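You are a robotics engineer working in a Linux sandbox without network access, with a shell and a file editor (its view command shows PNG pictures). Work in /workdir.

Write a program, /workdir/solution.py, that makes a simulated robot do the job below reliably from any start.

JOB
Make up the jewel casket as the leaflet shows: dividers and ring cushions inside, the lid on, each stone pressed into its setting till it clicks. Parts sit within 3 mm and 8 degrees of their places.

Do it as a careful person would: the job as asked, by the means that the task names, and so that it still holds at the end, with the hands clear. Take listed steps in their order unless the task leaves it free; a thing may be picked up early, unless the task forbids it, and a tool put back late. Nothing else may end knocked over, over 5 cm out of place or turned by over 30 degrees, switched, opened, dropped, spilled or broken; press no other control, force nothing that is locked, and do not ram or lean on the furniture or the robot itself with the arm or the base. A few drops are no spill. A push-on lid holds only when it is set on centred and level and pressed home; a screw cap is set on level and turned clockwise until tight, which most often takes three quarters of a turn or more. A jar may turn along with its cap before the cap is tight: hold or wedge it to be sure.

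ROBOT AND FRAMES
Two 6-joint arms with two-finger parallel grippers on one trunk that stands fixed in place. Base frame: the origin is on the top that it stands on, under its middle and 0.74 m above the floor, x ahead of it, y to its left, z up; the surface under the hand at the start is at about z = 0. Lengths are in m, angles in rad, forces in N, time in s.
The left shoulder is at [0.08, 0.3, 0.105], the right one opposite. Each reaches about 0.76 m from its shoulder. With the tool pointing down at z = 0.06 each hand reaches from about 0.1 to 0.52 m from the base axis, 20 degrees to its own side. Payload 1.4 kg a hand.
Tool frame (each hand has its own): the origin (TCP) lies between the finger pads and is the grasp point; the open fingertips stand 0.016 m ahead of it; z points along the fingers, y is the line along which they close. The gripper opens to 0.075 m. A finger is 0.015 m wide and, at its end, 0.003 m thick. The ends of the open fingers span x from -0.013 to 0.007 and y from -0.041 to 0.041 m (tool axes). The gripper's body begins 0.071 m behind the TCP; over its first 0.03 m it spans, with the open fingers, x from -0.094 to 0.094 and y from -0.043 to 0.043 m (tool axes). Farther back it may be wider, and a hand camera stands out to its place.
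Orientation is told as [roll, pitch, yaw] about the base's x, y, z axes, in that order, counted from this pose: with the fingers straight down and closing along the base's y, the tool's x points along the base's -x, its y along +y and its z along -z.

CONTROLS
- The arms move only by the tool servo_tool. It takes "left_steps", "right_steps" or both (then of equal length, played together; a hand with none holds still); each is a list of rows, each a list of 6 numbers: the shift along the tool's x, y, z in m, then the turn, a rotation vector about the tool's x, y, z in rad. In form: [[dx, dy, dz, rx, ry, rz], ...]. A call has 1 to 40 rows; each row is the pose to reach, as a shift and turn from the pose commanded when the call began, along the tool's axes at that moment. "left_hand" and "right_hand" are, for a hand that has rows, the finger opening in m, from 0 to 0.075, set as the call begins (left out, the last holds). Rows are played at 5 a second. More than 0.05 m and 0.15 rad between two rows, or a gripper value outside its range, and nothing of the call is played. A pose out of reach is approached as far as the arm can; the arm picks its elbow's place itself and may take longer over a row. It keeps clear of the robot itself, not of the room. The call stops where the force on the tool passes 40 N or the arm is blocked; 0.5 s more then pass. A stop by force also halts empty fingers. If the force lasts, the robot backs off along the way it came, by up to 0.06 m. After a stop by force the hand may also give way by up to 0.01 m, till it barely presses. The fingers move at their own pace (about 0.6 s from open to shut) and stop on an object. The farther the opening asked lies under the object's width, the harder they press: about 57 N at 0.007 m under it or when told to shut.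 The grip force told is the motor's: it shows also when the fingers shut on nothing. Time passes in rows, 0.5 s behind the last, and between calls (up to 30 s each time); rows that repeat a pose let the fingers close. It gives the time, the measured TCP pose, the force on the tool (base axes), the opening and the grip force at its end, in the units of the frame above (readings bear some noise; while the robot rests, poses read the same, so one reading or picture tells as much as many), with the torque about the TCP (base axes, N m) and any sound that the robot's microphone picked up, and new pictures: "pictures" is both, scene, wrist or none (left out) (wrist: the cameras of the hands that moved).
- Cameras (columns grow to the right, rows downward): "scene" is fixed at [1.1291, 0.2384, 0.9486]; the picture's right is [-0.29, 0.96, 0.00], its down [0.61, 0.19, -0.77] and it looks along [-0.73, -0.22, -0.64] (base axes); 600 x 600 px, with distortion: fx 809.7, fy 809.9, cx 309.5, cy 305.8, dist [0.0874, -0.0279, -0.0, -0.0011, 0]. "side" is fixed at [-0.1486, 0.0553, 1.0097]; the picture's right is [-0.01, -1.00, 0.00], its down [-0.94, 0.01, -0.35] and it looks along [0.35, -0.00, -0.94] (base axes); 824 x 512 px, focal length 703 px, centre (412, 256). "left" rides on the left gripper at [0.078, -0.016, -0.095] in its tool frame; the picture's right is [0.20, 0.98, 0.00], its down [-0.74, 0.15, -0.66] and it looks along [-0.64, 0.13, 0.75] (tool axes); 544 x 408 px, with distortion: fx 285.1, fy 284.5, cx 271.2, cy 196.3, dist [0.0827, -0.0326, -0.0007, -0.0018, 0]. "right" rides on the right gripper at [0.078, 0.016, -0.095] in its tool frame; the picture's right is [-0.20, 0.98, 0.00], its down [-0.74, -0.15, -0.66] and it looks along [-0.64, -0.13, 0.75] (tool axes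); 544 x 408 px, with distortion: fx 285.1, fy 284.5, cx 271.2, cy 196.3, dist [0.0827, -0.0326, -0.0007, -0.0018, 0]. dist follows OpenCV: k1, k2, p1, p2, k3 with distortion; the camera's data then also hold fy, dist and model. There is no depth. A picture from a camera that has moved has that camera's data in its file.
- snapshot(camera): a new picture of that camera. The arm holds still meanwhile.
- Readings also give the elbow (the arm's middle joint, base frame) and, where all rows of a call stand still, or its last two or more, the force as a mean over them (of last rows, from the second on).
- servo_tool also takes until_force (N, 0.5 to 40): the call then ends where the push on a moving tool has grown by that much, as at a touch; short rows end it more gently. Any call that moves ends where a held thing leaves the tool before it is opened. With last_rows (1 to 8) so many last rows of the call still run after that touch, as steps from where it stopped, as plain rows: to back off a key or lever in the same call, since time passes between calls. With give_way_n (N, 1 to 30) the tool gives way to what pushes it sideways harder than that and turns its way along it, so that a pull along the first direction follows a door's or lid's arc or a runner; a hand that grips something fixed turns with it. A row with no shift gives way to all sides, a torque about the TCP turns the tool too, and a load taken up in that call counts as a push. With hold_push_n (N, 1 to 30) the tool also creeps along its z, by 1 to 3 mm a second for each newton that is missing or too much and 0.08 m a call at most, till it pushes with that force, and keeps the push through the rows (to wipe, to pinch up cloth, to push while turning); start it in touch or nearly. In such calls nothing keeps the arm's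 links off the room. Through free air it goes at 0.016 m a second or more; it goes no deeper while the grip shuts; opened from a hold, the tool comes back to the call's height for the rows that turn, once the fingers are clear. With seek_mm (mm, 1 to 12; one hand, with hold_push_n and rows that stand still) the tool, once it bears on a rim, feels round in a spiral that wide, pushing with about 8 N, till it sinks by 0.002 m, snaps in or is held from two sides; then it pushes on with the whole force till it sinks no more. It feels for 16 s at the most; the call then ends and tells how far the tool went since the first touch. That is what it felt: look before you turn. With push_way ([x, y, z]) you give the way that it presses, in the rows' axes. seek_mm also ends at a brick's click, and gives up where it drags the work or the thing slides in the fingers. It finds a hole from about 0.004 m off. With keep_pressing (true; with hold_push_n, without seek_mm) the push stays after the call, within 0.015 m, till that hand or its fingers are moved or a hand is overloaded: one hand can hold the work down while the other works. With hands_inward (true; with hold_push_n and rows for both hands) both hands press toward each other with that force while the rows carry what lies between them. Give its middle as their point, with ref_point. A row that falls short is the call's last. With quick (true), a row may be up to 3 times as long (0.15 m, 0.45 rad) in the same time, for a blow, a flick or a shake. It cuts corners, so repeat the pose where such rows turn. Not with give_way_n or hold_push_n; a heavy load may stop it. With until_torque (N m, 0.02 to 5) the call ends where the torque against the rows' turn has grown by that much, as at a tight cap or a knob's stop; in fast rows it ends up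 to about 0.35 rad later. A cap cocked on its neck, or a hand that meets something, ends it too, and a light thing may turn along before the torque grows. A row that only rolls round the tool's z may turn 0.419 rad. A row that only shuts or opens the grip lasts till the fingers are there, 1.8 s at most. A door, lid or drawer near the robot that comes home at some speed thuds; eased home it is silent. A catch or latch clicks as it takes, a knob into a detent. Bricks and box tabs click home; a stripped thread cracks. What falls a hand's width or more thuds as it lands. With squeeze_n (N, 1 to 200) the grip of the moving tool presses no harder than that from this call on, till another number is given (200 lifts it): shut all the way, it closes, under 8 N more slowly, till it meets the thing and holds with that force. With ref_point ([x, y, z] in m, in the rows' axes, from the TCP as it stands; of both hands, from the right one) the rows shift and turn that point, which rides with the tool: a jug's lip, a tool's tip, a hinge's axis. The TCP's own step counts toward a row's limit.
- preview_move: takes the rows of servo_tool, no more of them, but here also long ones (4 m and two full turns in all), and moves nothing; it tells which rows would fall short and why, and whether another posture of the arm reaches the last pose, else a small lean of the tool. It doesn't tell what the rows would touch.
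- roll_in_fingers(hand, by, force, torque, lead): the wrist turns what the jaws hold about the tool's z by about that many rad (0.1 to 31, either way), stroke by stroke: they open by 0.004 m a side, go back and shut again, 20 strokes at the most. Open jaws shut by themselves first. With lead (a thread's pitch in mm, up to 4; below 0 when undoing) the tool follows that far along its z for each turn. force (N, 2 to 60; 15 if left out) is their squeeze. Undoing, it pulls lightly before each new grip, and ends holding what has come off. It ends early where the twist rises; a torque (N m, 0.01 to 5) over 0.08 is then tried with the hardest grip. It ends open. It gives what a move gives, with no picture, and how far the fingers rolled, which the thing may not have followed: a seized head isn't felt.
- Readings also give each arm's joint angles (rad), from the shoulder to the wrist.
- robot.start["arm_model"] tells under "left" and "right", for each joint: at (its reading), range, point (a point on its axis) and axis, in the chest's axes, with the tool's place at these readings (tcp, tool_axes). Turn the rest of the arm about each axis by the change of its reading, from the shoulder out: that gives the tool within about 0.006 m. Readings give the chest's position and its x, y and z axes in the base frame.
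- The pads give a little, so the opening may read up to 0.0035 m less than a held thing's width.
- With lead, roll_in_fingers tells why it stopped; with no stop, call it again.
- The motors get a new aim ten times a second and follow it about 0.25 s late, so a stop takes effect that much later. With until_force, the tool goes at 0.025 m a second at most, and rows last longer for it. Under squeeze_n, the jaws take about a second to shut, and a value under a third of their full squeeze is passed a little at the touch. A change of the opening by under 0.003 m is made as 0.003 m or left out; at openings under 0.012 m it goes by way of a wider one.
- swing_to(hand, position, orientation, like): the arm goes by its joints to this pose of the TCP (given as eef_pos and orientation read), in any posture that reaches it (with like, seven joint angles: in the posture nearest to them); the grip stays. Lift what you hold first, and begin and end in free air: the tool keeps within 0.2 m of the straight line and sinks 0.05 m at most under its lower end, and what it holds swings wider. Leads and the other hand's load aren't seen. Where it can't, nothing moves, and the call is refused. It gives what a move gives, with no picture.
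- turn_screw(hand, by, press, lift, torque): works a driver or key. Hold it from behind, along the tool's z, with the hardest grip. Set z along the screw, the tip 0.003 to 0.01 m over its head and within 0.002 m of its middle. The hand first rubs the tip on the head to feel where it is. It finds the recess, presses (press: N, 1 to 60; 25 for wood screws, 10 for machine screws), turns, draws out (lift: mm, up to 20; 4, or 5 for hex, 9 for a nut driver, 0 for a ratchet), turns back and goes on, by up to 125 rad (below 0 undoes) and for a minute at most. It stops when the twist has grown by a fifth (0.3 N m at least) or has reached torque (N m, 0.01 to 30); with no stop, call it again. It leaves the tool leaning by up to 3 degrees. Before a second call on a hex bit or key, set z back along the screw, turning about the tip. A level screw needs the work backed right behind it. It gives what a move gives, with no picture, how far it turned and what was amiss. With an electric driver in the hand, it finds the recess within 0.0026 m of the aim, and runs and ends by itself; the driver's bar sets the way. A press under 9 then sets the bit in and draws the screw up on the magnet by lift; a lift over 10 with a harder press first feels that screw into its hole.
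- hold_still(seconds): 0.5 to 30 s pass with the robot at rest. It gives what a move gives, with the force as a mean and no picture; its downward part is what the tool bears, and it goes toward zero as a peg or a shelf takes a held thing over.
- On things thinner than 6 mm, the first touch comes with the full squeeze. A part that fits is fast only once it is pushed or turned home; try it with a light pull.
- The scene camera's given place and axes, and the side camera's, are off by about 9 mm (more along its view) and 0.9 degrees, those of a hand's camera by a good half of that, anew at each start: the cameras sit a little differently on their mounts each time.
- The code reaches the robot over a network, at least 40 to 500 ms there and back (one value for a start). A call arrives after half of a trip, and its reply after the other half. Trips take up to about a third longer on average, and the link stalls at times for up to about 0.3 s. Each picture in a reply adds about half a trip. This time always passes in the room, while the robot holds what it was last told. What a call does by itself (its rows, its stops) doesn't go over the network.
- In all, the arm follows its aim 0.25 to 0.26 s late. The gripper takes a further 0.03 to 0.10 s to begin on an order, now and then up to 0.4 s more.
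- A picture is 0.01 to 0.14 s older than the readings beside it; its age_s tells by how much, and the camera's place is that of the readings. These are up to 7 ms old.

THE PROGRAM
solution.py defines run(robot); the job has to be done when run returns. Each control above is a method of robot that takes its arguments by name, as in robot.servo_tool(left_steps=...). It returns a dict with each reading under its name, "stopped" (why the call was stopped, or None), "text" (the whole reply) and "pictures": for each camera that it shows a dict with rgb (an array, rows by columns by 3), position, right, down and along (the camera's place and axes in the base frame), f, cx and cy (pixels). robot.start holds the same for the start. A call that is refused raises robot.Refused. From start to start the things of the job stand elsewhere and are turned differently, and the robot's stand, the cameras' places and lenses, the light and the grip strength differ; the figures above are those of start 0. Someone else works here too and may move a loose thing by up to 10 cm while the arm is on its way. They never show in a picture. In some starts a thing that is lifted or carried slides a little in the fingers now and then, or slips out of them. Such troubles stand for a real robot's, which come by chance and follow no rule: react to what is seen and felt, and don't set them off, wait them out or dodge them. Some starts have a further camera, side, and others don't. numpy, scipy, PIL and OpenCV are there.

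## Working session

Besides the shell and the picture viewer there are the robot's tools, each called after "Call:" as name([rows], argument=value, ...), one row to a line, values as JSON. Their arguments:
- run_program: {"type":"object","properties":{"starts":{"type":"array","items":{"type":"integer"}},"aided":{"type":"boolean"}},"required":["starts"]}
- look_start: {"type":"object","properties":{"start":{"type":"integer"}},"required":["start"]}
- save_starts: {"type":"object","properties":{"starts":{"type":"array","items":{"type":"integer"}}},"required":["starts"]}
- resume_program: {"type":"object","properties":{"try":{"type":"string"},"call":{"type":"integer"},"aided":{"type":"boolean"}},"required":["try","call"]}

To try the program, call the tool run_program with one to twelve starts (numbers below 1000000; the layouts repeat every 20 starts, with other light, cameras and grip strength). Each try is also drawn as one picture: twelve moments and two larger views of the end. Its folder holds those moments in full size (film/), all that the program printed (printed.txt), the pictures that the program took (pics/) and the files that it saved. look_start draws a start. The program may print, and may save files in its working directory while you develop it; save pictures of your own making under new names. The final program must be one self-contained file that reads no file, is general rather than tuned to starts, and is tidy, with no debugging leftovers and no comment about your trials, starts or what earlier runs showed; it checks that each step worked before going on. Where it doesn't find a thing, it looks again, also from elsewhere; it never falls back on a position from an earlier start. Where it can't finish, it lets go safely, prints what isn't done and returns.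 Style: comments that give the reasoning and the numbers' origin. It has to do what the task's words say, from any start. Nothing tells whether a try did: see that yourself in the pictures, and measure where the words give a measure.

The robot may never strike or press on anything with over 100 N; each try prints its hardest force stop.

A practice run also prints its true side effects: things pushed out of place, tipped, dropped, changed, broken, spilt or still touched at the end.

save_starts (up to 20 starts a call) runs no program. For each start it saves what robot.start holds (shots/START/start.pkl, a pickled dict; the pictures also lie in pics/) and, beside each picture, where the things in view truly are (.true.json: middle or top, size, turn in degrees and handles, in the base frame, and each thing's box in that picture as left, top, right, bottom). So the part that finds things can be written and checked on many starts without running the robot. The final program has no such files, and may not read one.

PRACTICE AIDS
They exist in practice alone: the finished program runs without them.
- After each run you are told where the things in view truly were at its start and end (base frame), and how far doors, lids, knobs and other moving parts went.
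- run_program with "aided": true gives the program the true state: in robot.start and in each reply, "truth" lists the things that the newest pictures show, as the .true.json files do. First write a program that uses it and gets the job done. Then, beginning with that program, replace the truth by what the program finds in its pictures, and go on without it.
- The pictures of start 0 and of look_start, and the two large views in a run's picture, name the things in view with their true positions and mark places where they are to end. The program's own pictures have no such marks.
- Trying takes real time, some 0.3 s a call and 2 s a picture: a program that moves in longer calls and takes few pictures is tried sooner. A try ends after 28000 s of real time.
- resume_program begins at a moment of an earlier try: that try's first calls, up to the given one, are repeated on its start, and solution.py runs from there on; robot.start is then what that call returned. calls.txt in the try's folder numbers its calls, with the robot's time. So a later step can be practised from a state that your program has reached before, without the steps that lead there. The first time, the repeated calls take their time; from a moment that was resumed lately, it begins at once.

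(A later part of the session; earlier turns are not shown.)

```bash
cd /workdir; cat src/40_arm.py
```

```text
# ---------------------------------------------------------------- moving an arm

WIDE_OPEN = 0.075
TRAVEL_HEIGHT = 0.115  # the fingertips then pass 2 cm over a stone on the knob of the closed lid
FREE_RADIUS = 0.165  # from the arm's first axis; nearer, a rolling hand may meet the shoulder
LIMIT_MARGIN = 0.025  # rad kept from a joint's end, so that small corrections remain possible
STIFFNESS = np.array([80, 80, 80, 10, 10, 10.0])  # N m per rad, from each joint's give under load
STEP = 2.5 * MM  # a little more than the joints' friction swallows
MOST_LAG = np.r_[3 * MM, 3 * MM, 2.5 * MM, np.full(3, 1.2 * DEG)]  # about 1.5 N and 0.2 N m
RUBBING_LAG = MOST_LAG * (3, 3, 1, 1, 1, 1)


class Trouble(Exception):
    """A step did not work out; the text says what was seen or felt."""


def between(start, end, share):
    """The pose at this share of the straight way from one pose to another."""
    return start @ from_twist(np.multiply.outer(share, to_twist(inverse(start) @ end)))


class Arm:
    """One arm with its hand and camera. Its poses are the true ones, in the bench frame."""

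    def __init__(self, robot, side):
        self.robot, self.side = robot, side
        self.chain = Chain(robot.start['arm_model'][side], np.array(robot.start['chest position']))
        self.calibration = Calibration(self.chain)
        self.reply = robot.start
        self.angles = self._read_angles()
        self.aim = self.angles  # where the arm would be if nothing held it back
        self.thrust = np.zeros(6)  # the part of the aim that is meant as a push
        self.heard = ''
        self.fell_short = False
        self.load = None  # the part in the fingers
        self.load_gap = 0.0  # the opening at which they closed on it
        picture = robot.start['pictures'][side]
        axes = np.column_stack([picture[key] for key in ('right', 'down', 'along')])
        camera = pose(picture['position'], Rotation.from_matrix(axes).as_rotvec())
        self.mount = inverse(self.chain.forward(self.angles)[0]) @ camera
        self.stated_lens = self.mount[:3, 3]
        self.mount_doubt = spread(np.array([6, 5, 9]) * MM, 0.35 * DEG)
        self.mount_views = []
        self.gain = np.ones(3)
        self.placed = False  # whether it knows where the bench is
        self._calibrate_mount(View(picture, self.gain))

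    def _read_angles(self):
        """The joint angles behind the read pose, which has more digits than they have."""
        roll, pitch, yaw = self.reply[self.side + '_orientation']
        rough = np.array(self.reply[self.side + '_joint angles'])[JOINTS]
        read = tool_pose(self.reply[self.side + '_eef_pos'], yaw, pitch, roll)
        exact, found = self.chain.solve(read, rough)
        return exact if found else rough

    @property
    def tool(self):
        return self.calibration.tool(self.angles)

    @property
    def gap(self):
        return self.reply[self.side + '_finger_gap']

    @property
    def foot(self):
        """Where the arm's first axis stands."""
        return apply(self.calibration.ends()[0], self.chain.points[0]) * (1, 1, 0)

    def hand(self, gap=WIDE_OPEN):
        return np.vstack([hand_points(gap), HAND_CAMERA + self.mount[:3, 3]])

    # ------------------------------------------------------------ postures

    def reach(self, tools, gap=WIDE_OPEN):
        """Readings for some poses, and the margin that the arm has left there: the least that a
        joint can still turn, or 4 mrad for each mm between the hand and the arm itself."""
        angles, margins = self.calibration.angles_for(tools)
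        near = (margins > 0) & (length((tools[:, :3, 3] - self.foot)[:, :2]) < 0.24)
        room = self.chain.room(angles[near], hand_points(gap), self.stated_lens)
        margins[near] = np.minimum(margins[near], 4 * room)
        return angles, margins

    def posture(self, target, margin=LIMIT_MARGIN):
        """Readings for a pose, or for the nearest with the same TCP. The wrist's pitch ends at
        88 degrees, so high or far away the fingers have to point outward."""
        axis = unit(np.cross(target[:3, 3] - self.foot, UP))
        leans = np.arange(0, 70, 2)[:, None] * DEG
        leaning = pose(target[:3, 3], axis * leans) @ pose(-target[:3, 3]) @ target
        angles, margins = self.calibration.angles_for(leaning)
        angles[:, 5] = np.clip(angles[:, 5], *(self.chain.limits[5] + (0.03, -0.03)))
        usable = (margins != -1) & (self.chain.margin(angles) > margin)
        if not usable.any():
            raise Trouble(f'the {self.side} arm cannot reach that far')
        return angles[usable.argmax()]

    def aim_at(self, point, distance, roll=0.0):
        """Readings that point the fingers at a point from this far, as upright as possible, or
        None. The camera's clearest view is of what lies that way."""
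        outward = point - self.foot
        leans = np.arange(0, 55, 5)[:, None] * DEG
        tools = (pose(point, unit(np.cross(outward, UP)) * leans)
                 @ tool_pose(UP * distance, np.arctan2(outward[1], outward[0]) + roll))
        angles, margins = self.reach(tools)
        usable = (margins > LIMIT_MARGIN) & (tools[:, 2, 3] > TRAVEL_HEIGHT - 5 * MM)
        return angles[usable.argmax()] if usable.any() else None

    def _joint_steps(self, start, end, stride):
        """Even steps between two postures, short enough for servo_tool's 0.05 m and 0.15 rad."""
        probes = self.chain.forward(np.linspace(start, end, 9))[0]
        moves = to_twist(inverse(probes[:-1]) @ probes[1:])
        count = 8 * max(length(moves[:, :3]).max() / stride, length(moves[:, 3:]).max() / 0.13)
        return list(np.linspace(start, end, int(count) + 2)[1:])

    def _route(self, stations):
        """Readings that lead by the joints through some postures without sagging on the way."""
        path = [self.angles]
        for station in stations:
            for step in self._joint_steps(path[-1], station, 0.1):
                place = self.calibration.tool(step)
                sagging = TRAVEL_HEIGHT - 5 * MM - place[2, 3]
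                lifted = self.posture(raised(place, sagging)) if sagging > 0 else step
                path += self._joint_steps(path[-1], lifted, 0.035)
        return path[1:]

    # ------------------------------------------------------------ calls to the robot

    def _take_in(self, reply):
        self.reply, before = reply, self.angles
        self.angles = self._read_angles()
        self.calibration.travel(self.angles - before)
        self.heard += str(reply.get('heard') or '')
        self.fell_short = any('out of reach' in key for key in reply)
        if reply['stopped'] or self.fell_short:  # the command then ends where the arm does
            self.aim, self.thrust = self.angles, np.zeros(6)
        if self.load is not None and (self.gap < self.load_gap / 2
                                      or 'left the tool' in str(reply['stopped'])):
            part = self.unload()
            part.place = level(part.place, MAT_TOP)  # the search for it begins straight below
            raise Trouble('it slipped out of the fingers')
        if reply['stopped']:
            raise Trouble(f'the {self.side} arm was {reply["stopped"]}')

    def unload(self):
        """Notes that the fingers no longer hold their part, and gives it."""
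        part, self.load = self.load, None
        part.place, part.hold, part.seen_from = self.tool @ part.hold, None, np.inf
        return part

    def rest(self):
        self._take_in(self.robot.hold_still(seconds=0.5))

    def send(self, rows, gap=None, **options):
        """One call of servo_tool."""
        options[self.side + '_steps'] = np.asarray(rows, float).tolist()
        if gap is not None:
            options[self.side + '_hand'] = float(np.clip(gap, 0, WIDE_OPEN))
        self._take_in(self.robot.servo_tool(**options))

    def set_gap(self, gap, **options):
        """Moves the fingers and waits for them at rest, since the arm trembles during rows."""
        self.send(np.zeros((1, 6)), gap, **options)
        for _ in range(5):
            before = self.gap
            self.rest()
            note('      gap', None, None, want=round(gap * 1e3, 1), before=round(before * 1e3, 1), now=round(self.gap * 1e3, 1))  #D
            if abs(self.gap - before) < 0.3 * MM:
                break

    def _follow(self, path, **options):
        """Plays a list of joint readings. Rows count from the last command."""
        for first in range(0, len(path), 20):
            steps = np.array(path[first:first + 20])
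            origin = inverse(self.chain.forward(self.aim)[0])
            self.aim = steps[-1]
            self.send(to_twist(origin @ self.chain.forward(steps)[0]), **options)
            if self.fell_short:
                note('  short', None, None, text=self.reply['text'].split('arm can: ')[-1][:130])  #D
                break

    def _fly(self, path, **options):
        """In free air the rows are counted from the read pose, which cancels the sag so far."""
        self.aim, self.thrust = self.angles + self.thrust, np.zeros(6)
        self._follow(path, **options)

    # ------------------------------------------------------------ through free air

    def move(self, target, stride=0.015, **options):
        """Goes straight to a pose, with the fingers leaning where the reach requires it."""
        start, path = self.tool, [self.angles]
        count = int(length(target[:3, 3] - start[:3, 3]) / stride) + 1
        for place in between(start, target, np.arange(1, count + 1) / count):
            path += self._joint_steps(path[-1], self.posture(place, 0.003), 1.3 * stride)
        self._fly(path[1:], **options)

    def _station(self, place):
        """The nearest pose at which the hand can swing and roll freely."""
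        outward = (place[:3, 3] - self.foot) * (1, 1, 0)
        return pose(unit(outward) * max(FREE_RADIUS - length(outward), 0)
                    + UP * max(TRAVEL_HEIGHT - place[2, 3], 0)) @ place

    def rise(self):
        station = self._station(self.tool)
        shift = station[:3, 3] - self.tool[:3, 3]
        if length(shift[:2]) > 4 * MM and self.tool[2, 3] < 0.045:  # still among the parts
            self.move(raised(self.tool, 20 * MM))
        if length(shift) > 4 * MM:
            self.move(station, stride=0.02)

    def swing(self, angles, obstacles, **options):
        """Goes to a posture above all that lies on the bench. The joints' own way is an arc; if
        that comes near something tall, the hand goes by a point nearer to the shoulder."""
        self.rise()
        hand = self.hand()
        halfway = self.calibration.tool((self.angles + angles) / 2)
        inward = unit((self.foot - halfway[:3, 3]) * (1, 1, 0))
        routes = []
        for detour in (0, 0.04, 0.08, -0.05):
            via = self._station(pose(inward * detour + UP * 0.02) @ halfway)
            path = self._route([self.posture(via)] * (detour != 0) + [angles])
            room = clearance(self.calibration.tool(np.array(path)), hand, obstacles)
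            routes.append((room.min(), path))
            if room.min() > min(0.015, room[0], room[-1]) - MM:
                break
        self._fly(max(routes, key=lambda route: route[0])[1], **options)

    def travel(self, target, obstacles, **options):
        """Goes to a pose from above."""
        self.swing(self.posture(self._station(target)), obstacles, **options)
        self.move(target, stride=0.02)

    # ------------------------------------------------------------ in and near touch

    def creep(self, target, force=0.0, most_lag=MOST_LAG):
        """A small, exact move that is safe in touch, with a downward push in N.

        Friction leaves the arm short of its aim, so that lag is added to the next aim; but only
        up to a limit, lest the push on whatever blocks the way add up. The push itself comes
        from aiming each joint as far ahead as its stiffness needs for its share of the force.
        """
        slope = self.chain.jacobian(self.angles)[1]
        lag = np.clip(slope @ (self.aim - self.thrust - self.angles), -most_lag, most_lag)
        angles, margin = self.calibration.angles_for(target, self.angles)
        if margin < -0.03:
            raise Trouble(f'the {self.side} arm cannot reach that far')
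        self.thrust = -force * slope[2] / STIFFNESS
        aim = angles + np.linalg.solve(slope, lag) + self.thrust
        self._follow(self._joint_steps(self.aim, aim, 0.012))

    def ease(self):
        """Takes every push back; else the hand would spring as soon as the fingers open."""
        path = self._joint_steps(self.aim, self.angles, 0.012)
        self.thrust = np.zeros(6)
        self._follow(path)

    def lower(self, target, feel=(), push=1.0):
        """Goes down to a pose in small steps. As no joint reverses on the way, the tool keeps
        within 0.3 mm of the line. Where it comes to bear on something, it adds the push (N), and
        then rubs toward each shift in feel until it sinks again. Gives the height that is left."""
        shifts, aside, stalls = iter(feel), np.zeros(3), 0
        left = lowest = self.tool[2, 3] - target[2, 3]
        for _ in range(150):
            if left < 0.5 * MM or (stalls >= 2 and left < 1.2 * MM):
                break
            if stalls > 1 and stalls % 3 == 1:
                aside = next(shifts, None)
                if aside is None:
                    break
            step = np.clip(0.6 * left, MM, STEP)  # a joint that sticks jumps by two steps later
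            self.creep(pose(aside + UP * max(left - step, 0)) @ target, push * (stalls >= 2),
                       RUBBING_LAG if stalls >= 4 else MOST_LAG)
            left = self.tool[2, 3] - target[2, 3]
            note('      lower', self, target, sunk=round((lowest - left) * 1e3, 1), aside=aside * 1e3)  #D
            stalls = 0 if lowest - left > step / 4 else stalls + 1
            lowest = min(lowest, left)
            if stalls == 0 and aside.any():
                aside = (self.tool[:3, 3] - target[:3, 3]) * (1, 1, 0)
        return left

    # ------------------------------------------------------------ the camera

    def _view(self, picture, tool, gap):
        view = View(picture, self.gain)
        view.camera = tool @ self.mount
        hand = [solid.corners for solid in finger_solids(gap)] + [HAND_FACE]
        return view.without([apply(tool, corners) for corners in hand], 3)

    def picture(self):
        """A view from the hand's camera, posed as the calibration expects."""
        self.rest()
        picture = self.robot.snapshot(camera=self.side)['pictures'][self.side]
        self._calibrate_mount(View(picture, self.gain))
        return self._view(picture, self.tool, self.gap)

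    def blank_view(self):
        """The geometry of a view with open fingers, in the tool frame, for planning."""
        return self._view(self.robot.start['pictures'][self.side], np.eye(4), WIDE_OPEN)

    def _calibrate_mount(self, view):
        """The camera sits up to 2 cm off its stated place; the empty fingers show where. That is
        too far for one search, so the first fit starts from all round. A few more views, at
        other openings, then fix the place to about 0.1 mm."""
        opening = round(self.gap, 2)
        if self.load is not None or self.gap < 0.015 or self.mount_views.count(opening) >= 2:
            return
        view.camera = self.mount

        def fit_from(guess, reaches):
            return Fit([view], finger_solids(self.gap), guess, self.mount_doubt, reaches,
                       hidden_on_fingers)

        guess = np.eye(4)
        if not self.mount_views:
            shifts = np.array(list(itertools.product((-8, 0, 8), (-6, 0, 6), (-13, 0, 13)))) * MM
            guess = max((fit_from(pose(shift), (20, 10, 4)) for shift in shifts),
                        key=lambda fit: fit.quality).place
        fit = fit_from(guess, (5, 3, 2, 2))
        note('    mount', None, None, side=self.side, share=round(fit.share, 2), at=(inverse(fit.place) @ self.mount)[:3, 3] * 1e3)  #D
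        if fit.share > 0.65:
            self.mount, self.mount_doubt = inverse(fit.place) @ self.mount, fit.covariance
            self.mount_views.append(opening)

    def balance_colours(self, view):
        """Scales the colour channels so that the mat always looks the same, whatever the light."""
        colours, valid, points = view.plan(MAT_TOP, (0, 0), MAT_HALF - 0.01, 4 * MM)
        valid &= (np.abs(points[..., :2]) > (0.065, 0.09)).any(-1) & is_mat(colours)
        if valid.sum() > 100:
            change = MAT_COLOUR / np.median(colours[valid], axis=0)
            self.gain = self.gain * change
            view.rgb *= change.astype(np.float32)
```

```bash
cd /workdir; cat src/50_parts.py
```

```text
# ---------------------------------------------------------------- the parts of the kit
# A part's own frame has its origin in the middle of its foot, and x along its length.

BEZEL_TOP, KNOB_TOP = 11.8, 29.8  # mm over the lid's foot

# The tool's pose in the part's frame, the width between the pads, whether the part has to be set
# down and taken anew before it can go in, and how much worse it is than the ideal grip.
Grip = collections.namedtuple('Grip', 'pose width rough fault')


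def grip(point, depth, width, azimuth=0, lean=0, roll=0, rough=False, fault=0.0):
    """A grip whose fingertips reach some depth past a point (mm and degrees). Leaning turns the
    hand about the line along which it closes, so the pads still lie flat; rolling does not."""
    turned = (pose(np.multiply(point, MM), UP * azimuth * DEG) @ pose(turn=(0, lean * DEG, 0))
              @ pose(turn=(roll * DEG, 0, 0)))
    return Grip(turned @ tool_pose(UP * (FINGERTIP - depth * MM)), width * MM, rough or roll != 0,
                fault + abs(lean) / 60 + abs(roll) / 30 + 0.3 * rough)


def stone_grips(corners, turns):
    """Upright, the tips end 5.1 mm over the stone's foot: on its girdle, yet above the setting.
    From the side or from below they only have to get past its middle. Only a grip across the
    flats is exact; the others serve to get a stone out of a tight place or on to its foot."""
    grips = []
    for azimuth in range(0, 360 // turns, 15):
        width = round(np.ptp(apply(flat(0, 0, 0, -azimuth * DEG), corners)[:, 1]) / MM)
        square = azimuth % 90 == 0
        grips += [grip((0, 0, 7), depth, width, azimuth, lean, roll, azimuth != 0,
                       0.1 * (depth < 1.5) + 0.3 * (not square))
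                  for lean in range(-180, 180, 6 if square else 18)
                  for depth in ([max(1.9 - abs(lean) / 10, 1)] if abs(lean) < 20 else [1.3, 3.5])
                  for roll in ((0, -12, 12, -22, 22) if square and lean % 18 == 0 else [0])]
    return grips


def cushion_grips():
    """End to end, by the upper half: the fingers then stay above the dividers."""
    return [grip((0, 0, 11), 0, across, azimuth, lean, roll, azimuth == 0)
            for azimuth, across in ((90, 39), (0, 36)) for lean in range(-180, 180, 6)
            for roll in (0, -10, 10, -20, 20, -30, 30)]


def divider_grips(ideal):
    """Deep, so that the divider does not pivot, and beside its middle, where the other one
    crosses. The ideal place is given along the tool's x, which points toward the camera."""
    return [grip((x, 0, 22), 14, 3, lean=lean, fault=abs(x - ideal) / 60)
            for x in (-22, -12, 12, 22) for lean in range(-24, 25, 6)]


def knob_grips():
    return [grip((0, 0, 22), 4.5, 21, azimuth, lean)
            for azimuth in range(0, 180, 15) for lean in range(-18, 19, 6)]


class Kind:
    """A kind of part. Its seats are (x, y, z, yaw) in mm and degrees, in the frame of the casket or
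    of the lid. It looks the same after 1 / turns of a full turn. The last stretch of its way in,
    the lead, has to be straight down. Tilted by one of the rests, it can lie on a level top."""

    def __init__(self, name, corners, seats, turns, grips, lead, rests=(0,), marks=None,
                 squeeze=200):
        self.name, self.corners, self.grips = name, corners, grips
        self.marks, self.squeeze = marks, squeeze
        self.seats = [flat(x * MM, y * MM, z * MM, yaw * DEG) for x, y, z, yaw in seats]
        self.turns = flat(0, 0, 0, np.arange(turns) * 2 * np.pi / turns)
        self.lead, self.rests = lead * MM, np.array(rests) * DEG
        self.size = corners.max(0)  # half length, half width and height
        self.middle = UP * self.size[2] / 2
        self.radius = np.median(length(corners - self.middle))
        self.round = turns > 4


def divider(name, half, seats, ideal):
    corners = block(-half, half, -1.5, 1.5, 0, 22)
    return Kind(name, corners, seats, 2, divider_grips(ideal), 33, marks=[Solid(corners, 'divider')])


def stone(name, corners, settings, turns, rests=(0, 90, 135), top=BEZEL_TOP):
    """A seated stone's foot lies 2.8 mm under the top of its bezel."""
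    return Kind(name, corners, [(x, y, top - 2.8, 0) for x, y in settings], turns,
                stone_grips(corners, turns), 6, rests)


def bezel(shape, middle, top=BEZEL_TOP):
    return Solid(stack((shape + middle, top - 3.3), (shape + middle, top)), 'gold')


CORNER_SETTINGS = list(itertools.product((-50, 50), (-29, 29)))
OVAL_SETTINGS, SQUARE_SETTINGS = [(0, -30), (0, 30)], [(-36, 0), (36, 0)]
BEZELS = ([bezel(oval(8.6, 8.6), middle) for middle in CORNER_SETTINGS]
          + [bezel(oval(12.56, 8.6), middle) for middle in OVAL_SETTINGS]
          + [bezel(cut_square(8.63, 2.4), middle) for middle in SQUARE_SETTINGS]
          + [bezel(oval(9.5, 9.5), (0, 0), KNOB_TOP)])

LONG_DIVIDER = divider('long divider', 63.5, [(0, 0, 16, 90)], -12)
SHORT_DIVIDER = divider('short divider', 41.5, [(0, -22, 16, 0), (0, 22, 16, 0)], 12)
CUSHION = Kind('cushion', rounded_block(19.2, 17.55, 19.6, 4.1),
               [(-20.2, 0, 16, 90), (20.2, 0, 16, 90)], 2, cushion_grips(), 22, (0, 90, 180),
               squeeze=20)  # narrows the foam by 4 mm, which eases it between the dividers
LID = Kind('lid', np.vstack([block(-68, 68, -46.65, 46.65, 0, 8.5), BEZELS[-1].corners]),
           [(0, 0, 40, 90)], 2, knob_grips(), 10, marks=BEZELS)
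TURQUOISE = stone('turquoise', cabochon(6.85, 6.85), CORNER_SETTINGS, 24)
CARNELIAN = stone('carnelian', cabochon(11, 6.9), OVAL_SETTINGS, 2)
LAPIS = stone('lapis', stack((cut_square(7.08, 1.85), 0), (cut_square(7.08, 1.85), 8.8),
                             (cut_square(3.1, 0.8), 14)), SQUARE_SETTINGS, 4, (0, 90, 135, 180))
AMETHYST = stone('amethyst', cabochon(7.95, 7.95), [(0, 0)], 24, top=KNOB_TOP)
DIVIDERS = [LONG_DIVIDER, SHORT_DIVIDER]
STONES = [TURQUOISE, CARNELIAN, LAPIS, AMETHYST]
KIT = DIVIDERS + [CUSHION, LID] + STONES  # in the leaflet's order


def turned_spread(hold, shift, turn):
    """A covariance given along the tool's axes, for a twist about the held part's axes."""
    turning = np.kron(np.eye(2), hold[:3, :3])
    return turning.T @ spread(shift, turn) @ turning


class Part:
    """One part, and where it is believed to be."""

    def __init__(self, kind, place):
        self.kind, self.place = kind, place
        self.hold = None  # its pose in the tool frame, while a hand has it
        self.seat = None  # its number among the kind's seats, once it is fitted
        self.misses = 0  # the views in a row that should have shown it and did not
        self.seen_from = np.inf  # the distance of the view that placed it
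        self.tries = 0  # how often it could not be taken

    @property
    def middle(self):
        return apply(self.place, self.kind.middle)

    @property
    def corners(self):
        return apply(self.place, self.kind.corners)

    def obstacles(self):
        """Loose parts count as 2 mm larger, since some have only been seen from afar."""
        a, b, height = self.kind.size / MM + (2 if self.seat is None else 0.5)
        if self.kind is LID:
            return [box(self.place, a, b, 0, BEZEL_TOP), box(self.place, 11, None, 0, KNOB_TOP)]
        return [box(self.place, a, None if self.kind.round else b, 0, height)]

    def share_in_sight(self, view, obstacles):
        """How much of it a view has to show, if it is still there."""
        points = self.middle + (self.corners - self.middle)[::1 + len(self.kind.corners) // 20] * 0.8
        shown = view.shows(view.project(points), 8) & (length(points - view.eye) < 0.3)
        for obstacle in obstacles:
            if shown.any() and obstacle.top > self.middle[2]:
                shown &= ~obstacle.hides(points, view.eye)
        return shown.mean()


class Panel(Part):
    """The lid or a divider: flat parts, which are found by the edges of their marks."""

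    def _fit(self, views, guess, covariance, reaches):
        fit = Fit(views, self.kind.marks, guess, covariance, reaches, slack=0.4 * MM)
        fit.place = pose(fit.shifts[-1]) @ fit.place  # as the last view has it
        return fit

    def _upright_fit(self, views, height, reaches):
        return self._fit(views, level(self.place, height),
                         spread((4 * MM, 4 * MM, 0.3 * MM), np.array([0.2, 0.2, 4]) * DEG), reaches)

    def locate(self, views, floors, reaches=(8, 5, 3, 2, 2)):
        """Fits its pose to some views, as standing on a floor unless they clearly say otherwise.
        Gives whether it was found."""
        height = min((floor.top for floor in floors), key=lambda top: abs(top - self.place[2, 3]))
        fit = self._upright_fit(views, height, reaches)
        if fit.quality < 0.55:
            free = self._fit(views, self.place, spread(4 * MM, 5 * DEG), reaches)
            fit = free if free.quality > fit.quality + 0.15 else fit
        if len(views) > 1: note('    locate', None, None, kind=self.kind.name, tilt=round(tilt_of(fit.place) / DEG, 1), n=fit.count, share=round(fit.share, 2), q=round(fit.quality, 2))  #D
        if fit.count > 25 and fit.share > 0.45:
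            self.place = fit.place
            return True
        return False

    def follow(self, view, floors):
        """Whether a view shows it. Only views about as near as the best so far move it."""
        distance, before = length(self.middle - view.eye), self.place
        if distance > 0.33 or not self.locate([view], floors):
            return False
        if distance > 1.2 * self.seen_from:
            self.place = before
        self.seen_from = min(self.seen_from, distance)
        return True

    def confirm(self, view, floors):
        """Whether what was spotted in a view is truly such a part."""
        self.seen_from = length(self.middle - view.eye)
        return self.locate([view], floors, (14, 10, 7, 5, 3, 2, 2))

    def in_hand(self, view, tool):
        """Its pose in the tool frame as a view shows it, or None. The pads fix all but the
        slide and the pivot between them; the lid's round knob can also spin and tip."""
        turn = (3, 5, 3) if self.kind is LID else (0.3, 3, 0.15)
        covariance = turned_spread(self.hold, np.array([2, 0.3, 2]) * MM, np.array(turn) * DEG)
        fit = self._fit([view], tool @ self.hold, covariance, (12, 8, 5, 3, 2, 2))
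        note('    in hand', None, None, n=fit.count, share=round(fit.share, 2), q=round(fit.quality, 2))  #D
        return inverse(tool) @ fit.place if fit.count > 20 and fit.share > 0.4 else None


class Lump(Part):
    """A stone or a cushion, found by its colour. It may lie any way up."""

    def blob_in(self, view, obstacles=()):
        blobs = [blob for blob in find_blobs(view, self.kind.name)
                 if blob.miss(self.middle) < self.kind.size[0] + 5 * MM]
        if not blobs:
            return None
        blob = min(blobs, key=lambda blob: blob.miss(self.middle))
        blob.drop_hidden_planes(self.middle, obstacles)
        return blob

    def follow(self, view, floors):
        """Whether a view shows it. Only views about as near as the best so far move it."""
        blob, distance = self.blob_in(view), length(self.middle - view.eye)
        if (blob and blob.whole > 0.8 and distance < 1.2 * self.seen_from
                and blob.radius * distance < 1.35 * self.kind.radius):  # else two have merged
            self.place = pose(blob.at_height(self.middle[2]) - self.middle) @ self.place
            self.seen_from = min(self.seen_from, distance)
        return blob is not None

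    confirm = follow

    def _guesses(self, tilts):
        spins = [0] if self.kind.round else np.arange(0, 360 / len(self.kind.turns), 30)
        return [pose(self.middle, UP * azimuth * DEG) @ pose(turn=(0, tilt * DEG, 0))
                @ pose(-self.kind.middle, UP * spin * DEG) for tilt in tilts for spin in spins
                for azimuth in (range(0, 360, 45) if 0 < tilt < 180 else [0])]

    def _bare_foot(self, place, blob):
        """Whether the foot, in this pose, faces the eye and is evenly shaded there, as a flat face
        is. An outline hardly tells the top from the foot."""
        if unit(place[:3, 3] - blob.eye) @ place[:3, 2] < 0.35:
            return False
        rings = np.vstack([oval(*self.kind.size[:2] * scale, 12) for scale in (0.2, 0.45, 0.7)])
        shades = blob.view.sample(blob.view.project(apply(place, np.c_[rings, np.zeros(36)]))[None])
        return shades.sum(2).std() < 0.08 * shades.sum(2).mean()

    def locate(self, views, floors):
        """Fits its pose to some close views. Gives whether it was found.

        An upright part fits the outlines up to about 15 worse than the best tilted pose, which has
        more freedom; for a part that truly lies tilted, the difference is above 45. So tilted poses
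        are charged 12, and up to 30 where the part could not rest so without leaning on something.
        """
        blobs = [self.blob_in(view, floors) for view in views]
        if blobs[-1] is None or blobs[-1].whole < 0.25:
            return False
        blobs = [blob for blob in blobs if blob and blob.whole >= 0.25]
        heights, corners = np.array([floor.top for floor in floors]), self.kind.corners
        upright, costs = fit_blobs(corners, blobs, self._guesses([0]),
                                   spread(5 * MM, (0.002, 0.002, 0.5)), heights)
        tilted, more = fit_blobs(corners, blobs, self._guesses([35, 90, 135, 180]),
                                 spread(5 * MM, 0.4), heights)
        unrest = np.abs(tilt_of(tilted)[:, None] - self.kind.rests).min(1)
        more += 12 + np.minimum((unrest / (6 * DEG)) ** 2, 18)
        more += [sum(-15 * self._bare_foot(place, blob) for blob in blobs)
                 + 20 * (self.kind is CUSHION and tilt_of(place) > 60 * DEG) for place in tilted]
        place = np.concatenate([upright, tilted])[np.r_[costs, more].argmin()]
        note('    locate', None, None, kind=self.kind.name, planes=[len(b.normals) for b in blobs], up=round(costs.min()), tilted=round(more.min()), tilt=round(tilt_of(place) / DEG))  #D
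        if min(costs.min(), more.min()) > 3 * sum(len(blob.normals) for blob in blobs) + 20:
            return False
        if self.kind.round and tilt_of(place) > 5 * DEG:  # lets its y, where the pads go, lie level
            place = place @ flat(0, 0, 0, np.arctan2(place[2, 1], place[2, 0]))
        self.place = place
        return True

    def in_hand(self, view, tool):
        """Its pose in the tool frame as a view shows it, or None."""
        blob = self.blob_in(view)
        if blob is None or len(blob.normals) < 5:
            return None
        turn = (12, 8, 6) if self.kind is CUSHION else (1, 3, 1)
        covariance = turned_spread(self.hold, np.array([1.5, 0.2, 1]) * MM, np.array(turn) * DEG)
        places, costs = fit_blobs(self.kind.corners, [blob], [tool @ self.hold], covariance)
        note('    in hand', None, None, planes=len(blob.normals), cost=round(costs[0]))  #D
        return inverse(tool) @ places[0]


# ---------------------------------------------------------------- spotting parts in a view

def spot_lumps(view, kind, floors):
    """A part for each patch that has the kind's colour, and its size if it rests on a floor."""
    for blob in find_blobs(view, kind.name):
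        if blob.whole < 0.6 or blob.ray[2] > -0.3:
            continue
        found = []
        for floor in floors:
            middle = blob.at_height(floor.top + kind.middle[2])
            radius = blob.radius * length(middle - view.eye)
            if (floor.distance(middle - kind.middle) < kind.size[1]
                    and all(other.distance(middle) > 0 and not other.hides(middle, view.eye)
                            for other in floors)):
                found.append((abs(np.log(radius / kind.radius)), middle))
        error, middle = min(found, key=lambda entry: entry[0], default=(np.inf, None))
        if error < 0.3 and length(middle - view.eye) < 0.4:
            yield Lump(kind, pose(middle - kind.middle))


def spot_dividers(view):
    """A part for each long, narrow piece of wood on the mat."""
    step = 1.5 * MM
    colours, valid, points = view.plan(MAT_TOP + 11 * MM, (0, 0), MAT_HALF + 0.02, step)
    behind = view.eye + (points - view.eye) * (view.eye[2] - MAT_TOP) / (view.eye[2] - points[..., 2:])
    wood = (valid & (redness(colours) > 0.15) & (blueness(colours) < -0.15)
            & (np.abs(behind[..., :2]) < MAT_HALF - 3 * MM).all(-1)
            & ~FRAME_BOX.hides(behind, view.eye, 3 * MM) & ~CASKET_BOX.hides(behind, view.eye, 3 * MM))
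    count, labels = cv2.connectedComponents(wood.astype(np.uint8))
    cut_off = labels[cv2.dilate((~valid).astype(np.uint8), np.ones((3, 3))) > 0]
    for label in np.setdiff1d(np.flatnonzero(np.bincount(labels.ravel()) > 80), np.r_[0, cut_off]):
        cells = points[labels == label]
        axis = np.linalg.eigh(np.cov(cells.T))[1][:, -1]
        along, across = (cells - cells.mean(0)) @ axis, (cells - cells.mean(0)) @ np.cross(UP, axis)
        # Seen aslant, a divider's height adds to its length.
        ray = cells.mean(0) - view.eye
        half = (np.ptp(along) - abs(ray @ axis / ray[2]) * 18 * MM) / 2
        middle = cells.mean(0) + axis * (along.max() + along.min()) / 2
        for kind in DIVIDERS:
            if abs(half - kind.size[0]) < 8 * MM and across.std() < 15 * MM:
                yield Panel(kind, flat(*middle[:2], MAT_TOP, np.arctan2(axis[1], axis[0])))


def spot_lid(view):
    """A part for the place where gold lies most like the lid's bezels."""
    step = 2.5 * MM
    colours, valid, points = view.plan(MAT_TOP + 7 * MM, view.eye, (0.3, 0.3), step)
    gold = np.clip((-blueness(colours) - 0.2 - np.abs(redness(colours) - 0.1)) / 0.2, 0, 1)

    def pattern(yaw):
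        x, y = turned_grid(0.085, step, yaw)
        rings = np.any([np.hypot(x / MM - u, y / MM - v) < 9
                        for u, v in CORNER_SETTINGS + OVAL_SETTINGS + SQUARE_SETTINGS], 0)
        plate = (np.abs(x) < 62 * MM) & (np.abs(y) < 41 * MM) & (np.hypot(x, y) > 20 * MM) & ~rings
        return (rings / rings.sum() - plate / plate.sum()).astype(np.float32)

    score, cell, yaw = best_pattern_match(gold, valid, pattern, np.arange(0, 180, 5) * DEG)
    if score > 0.15:
        yield Panel(LID, flat(*points[cell][:2], MAT_TOP - 4 * MM, yaw))
```

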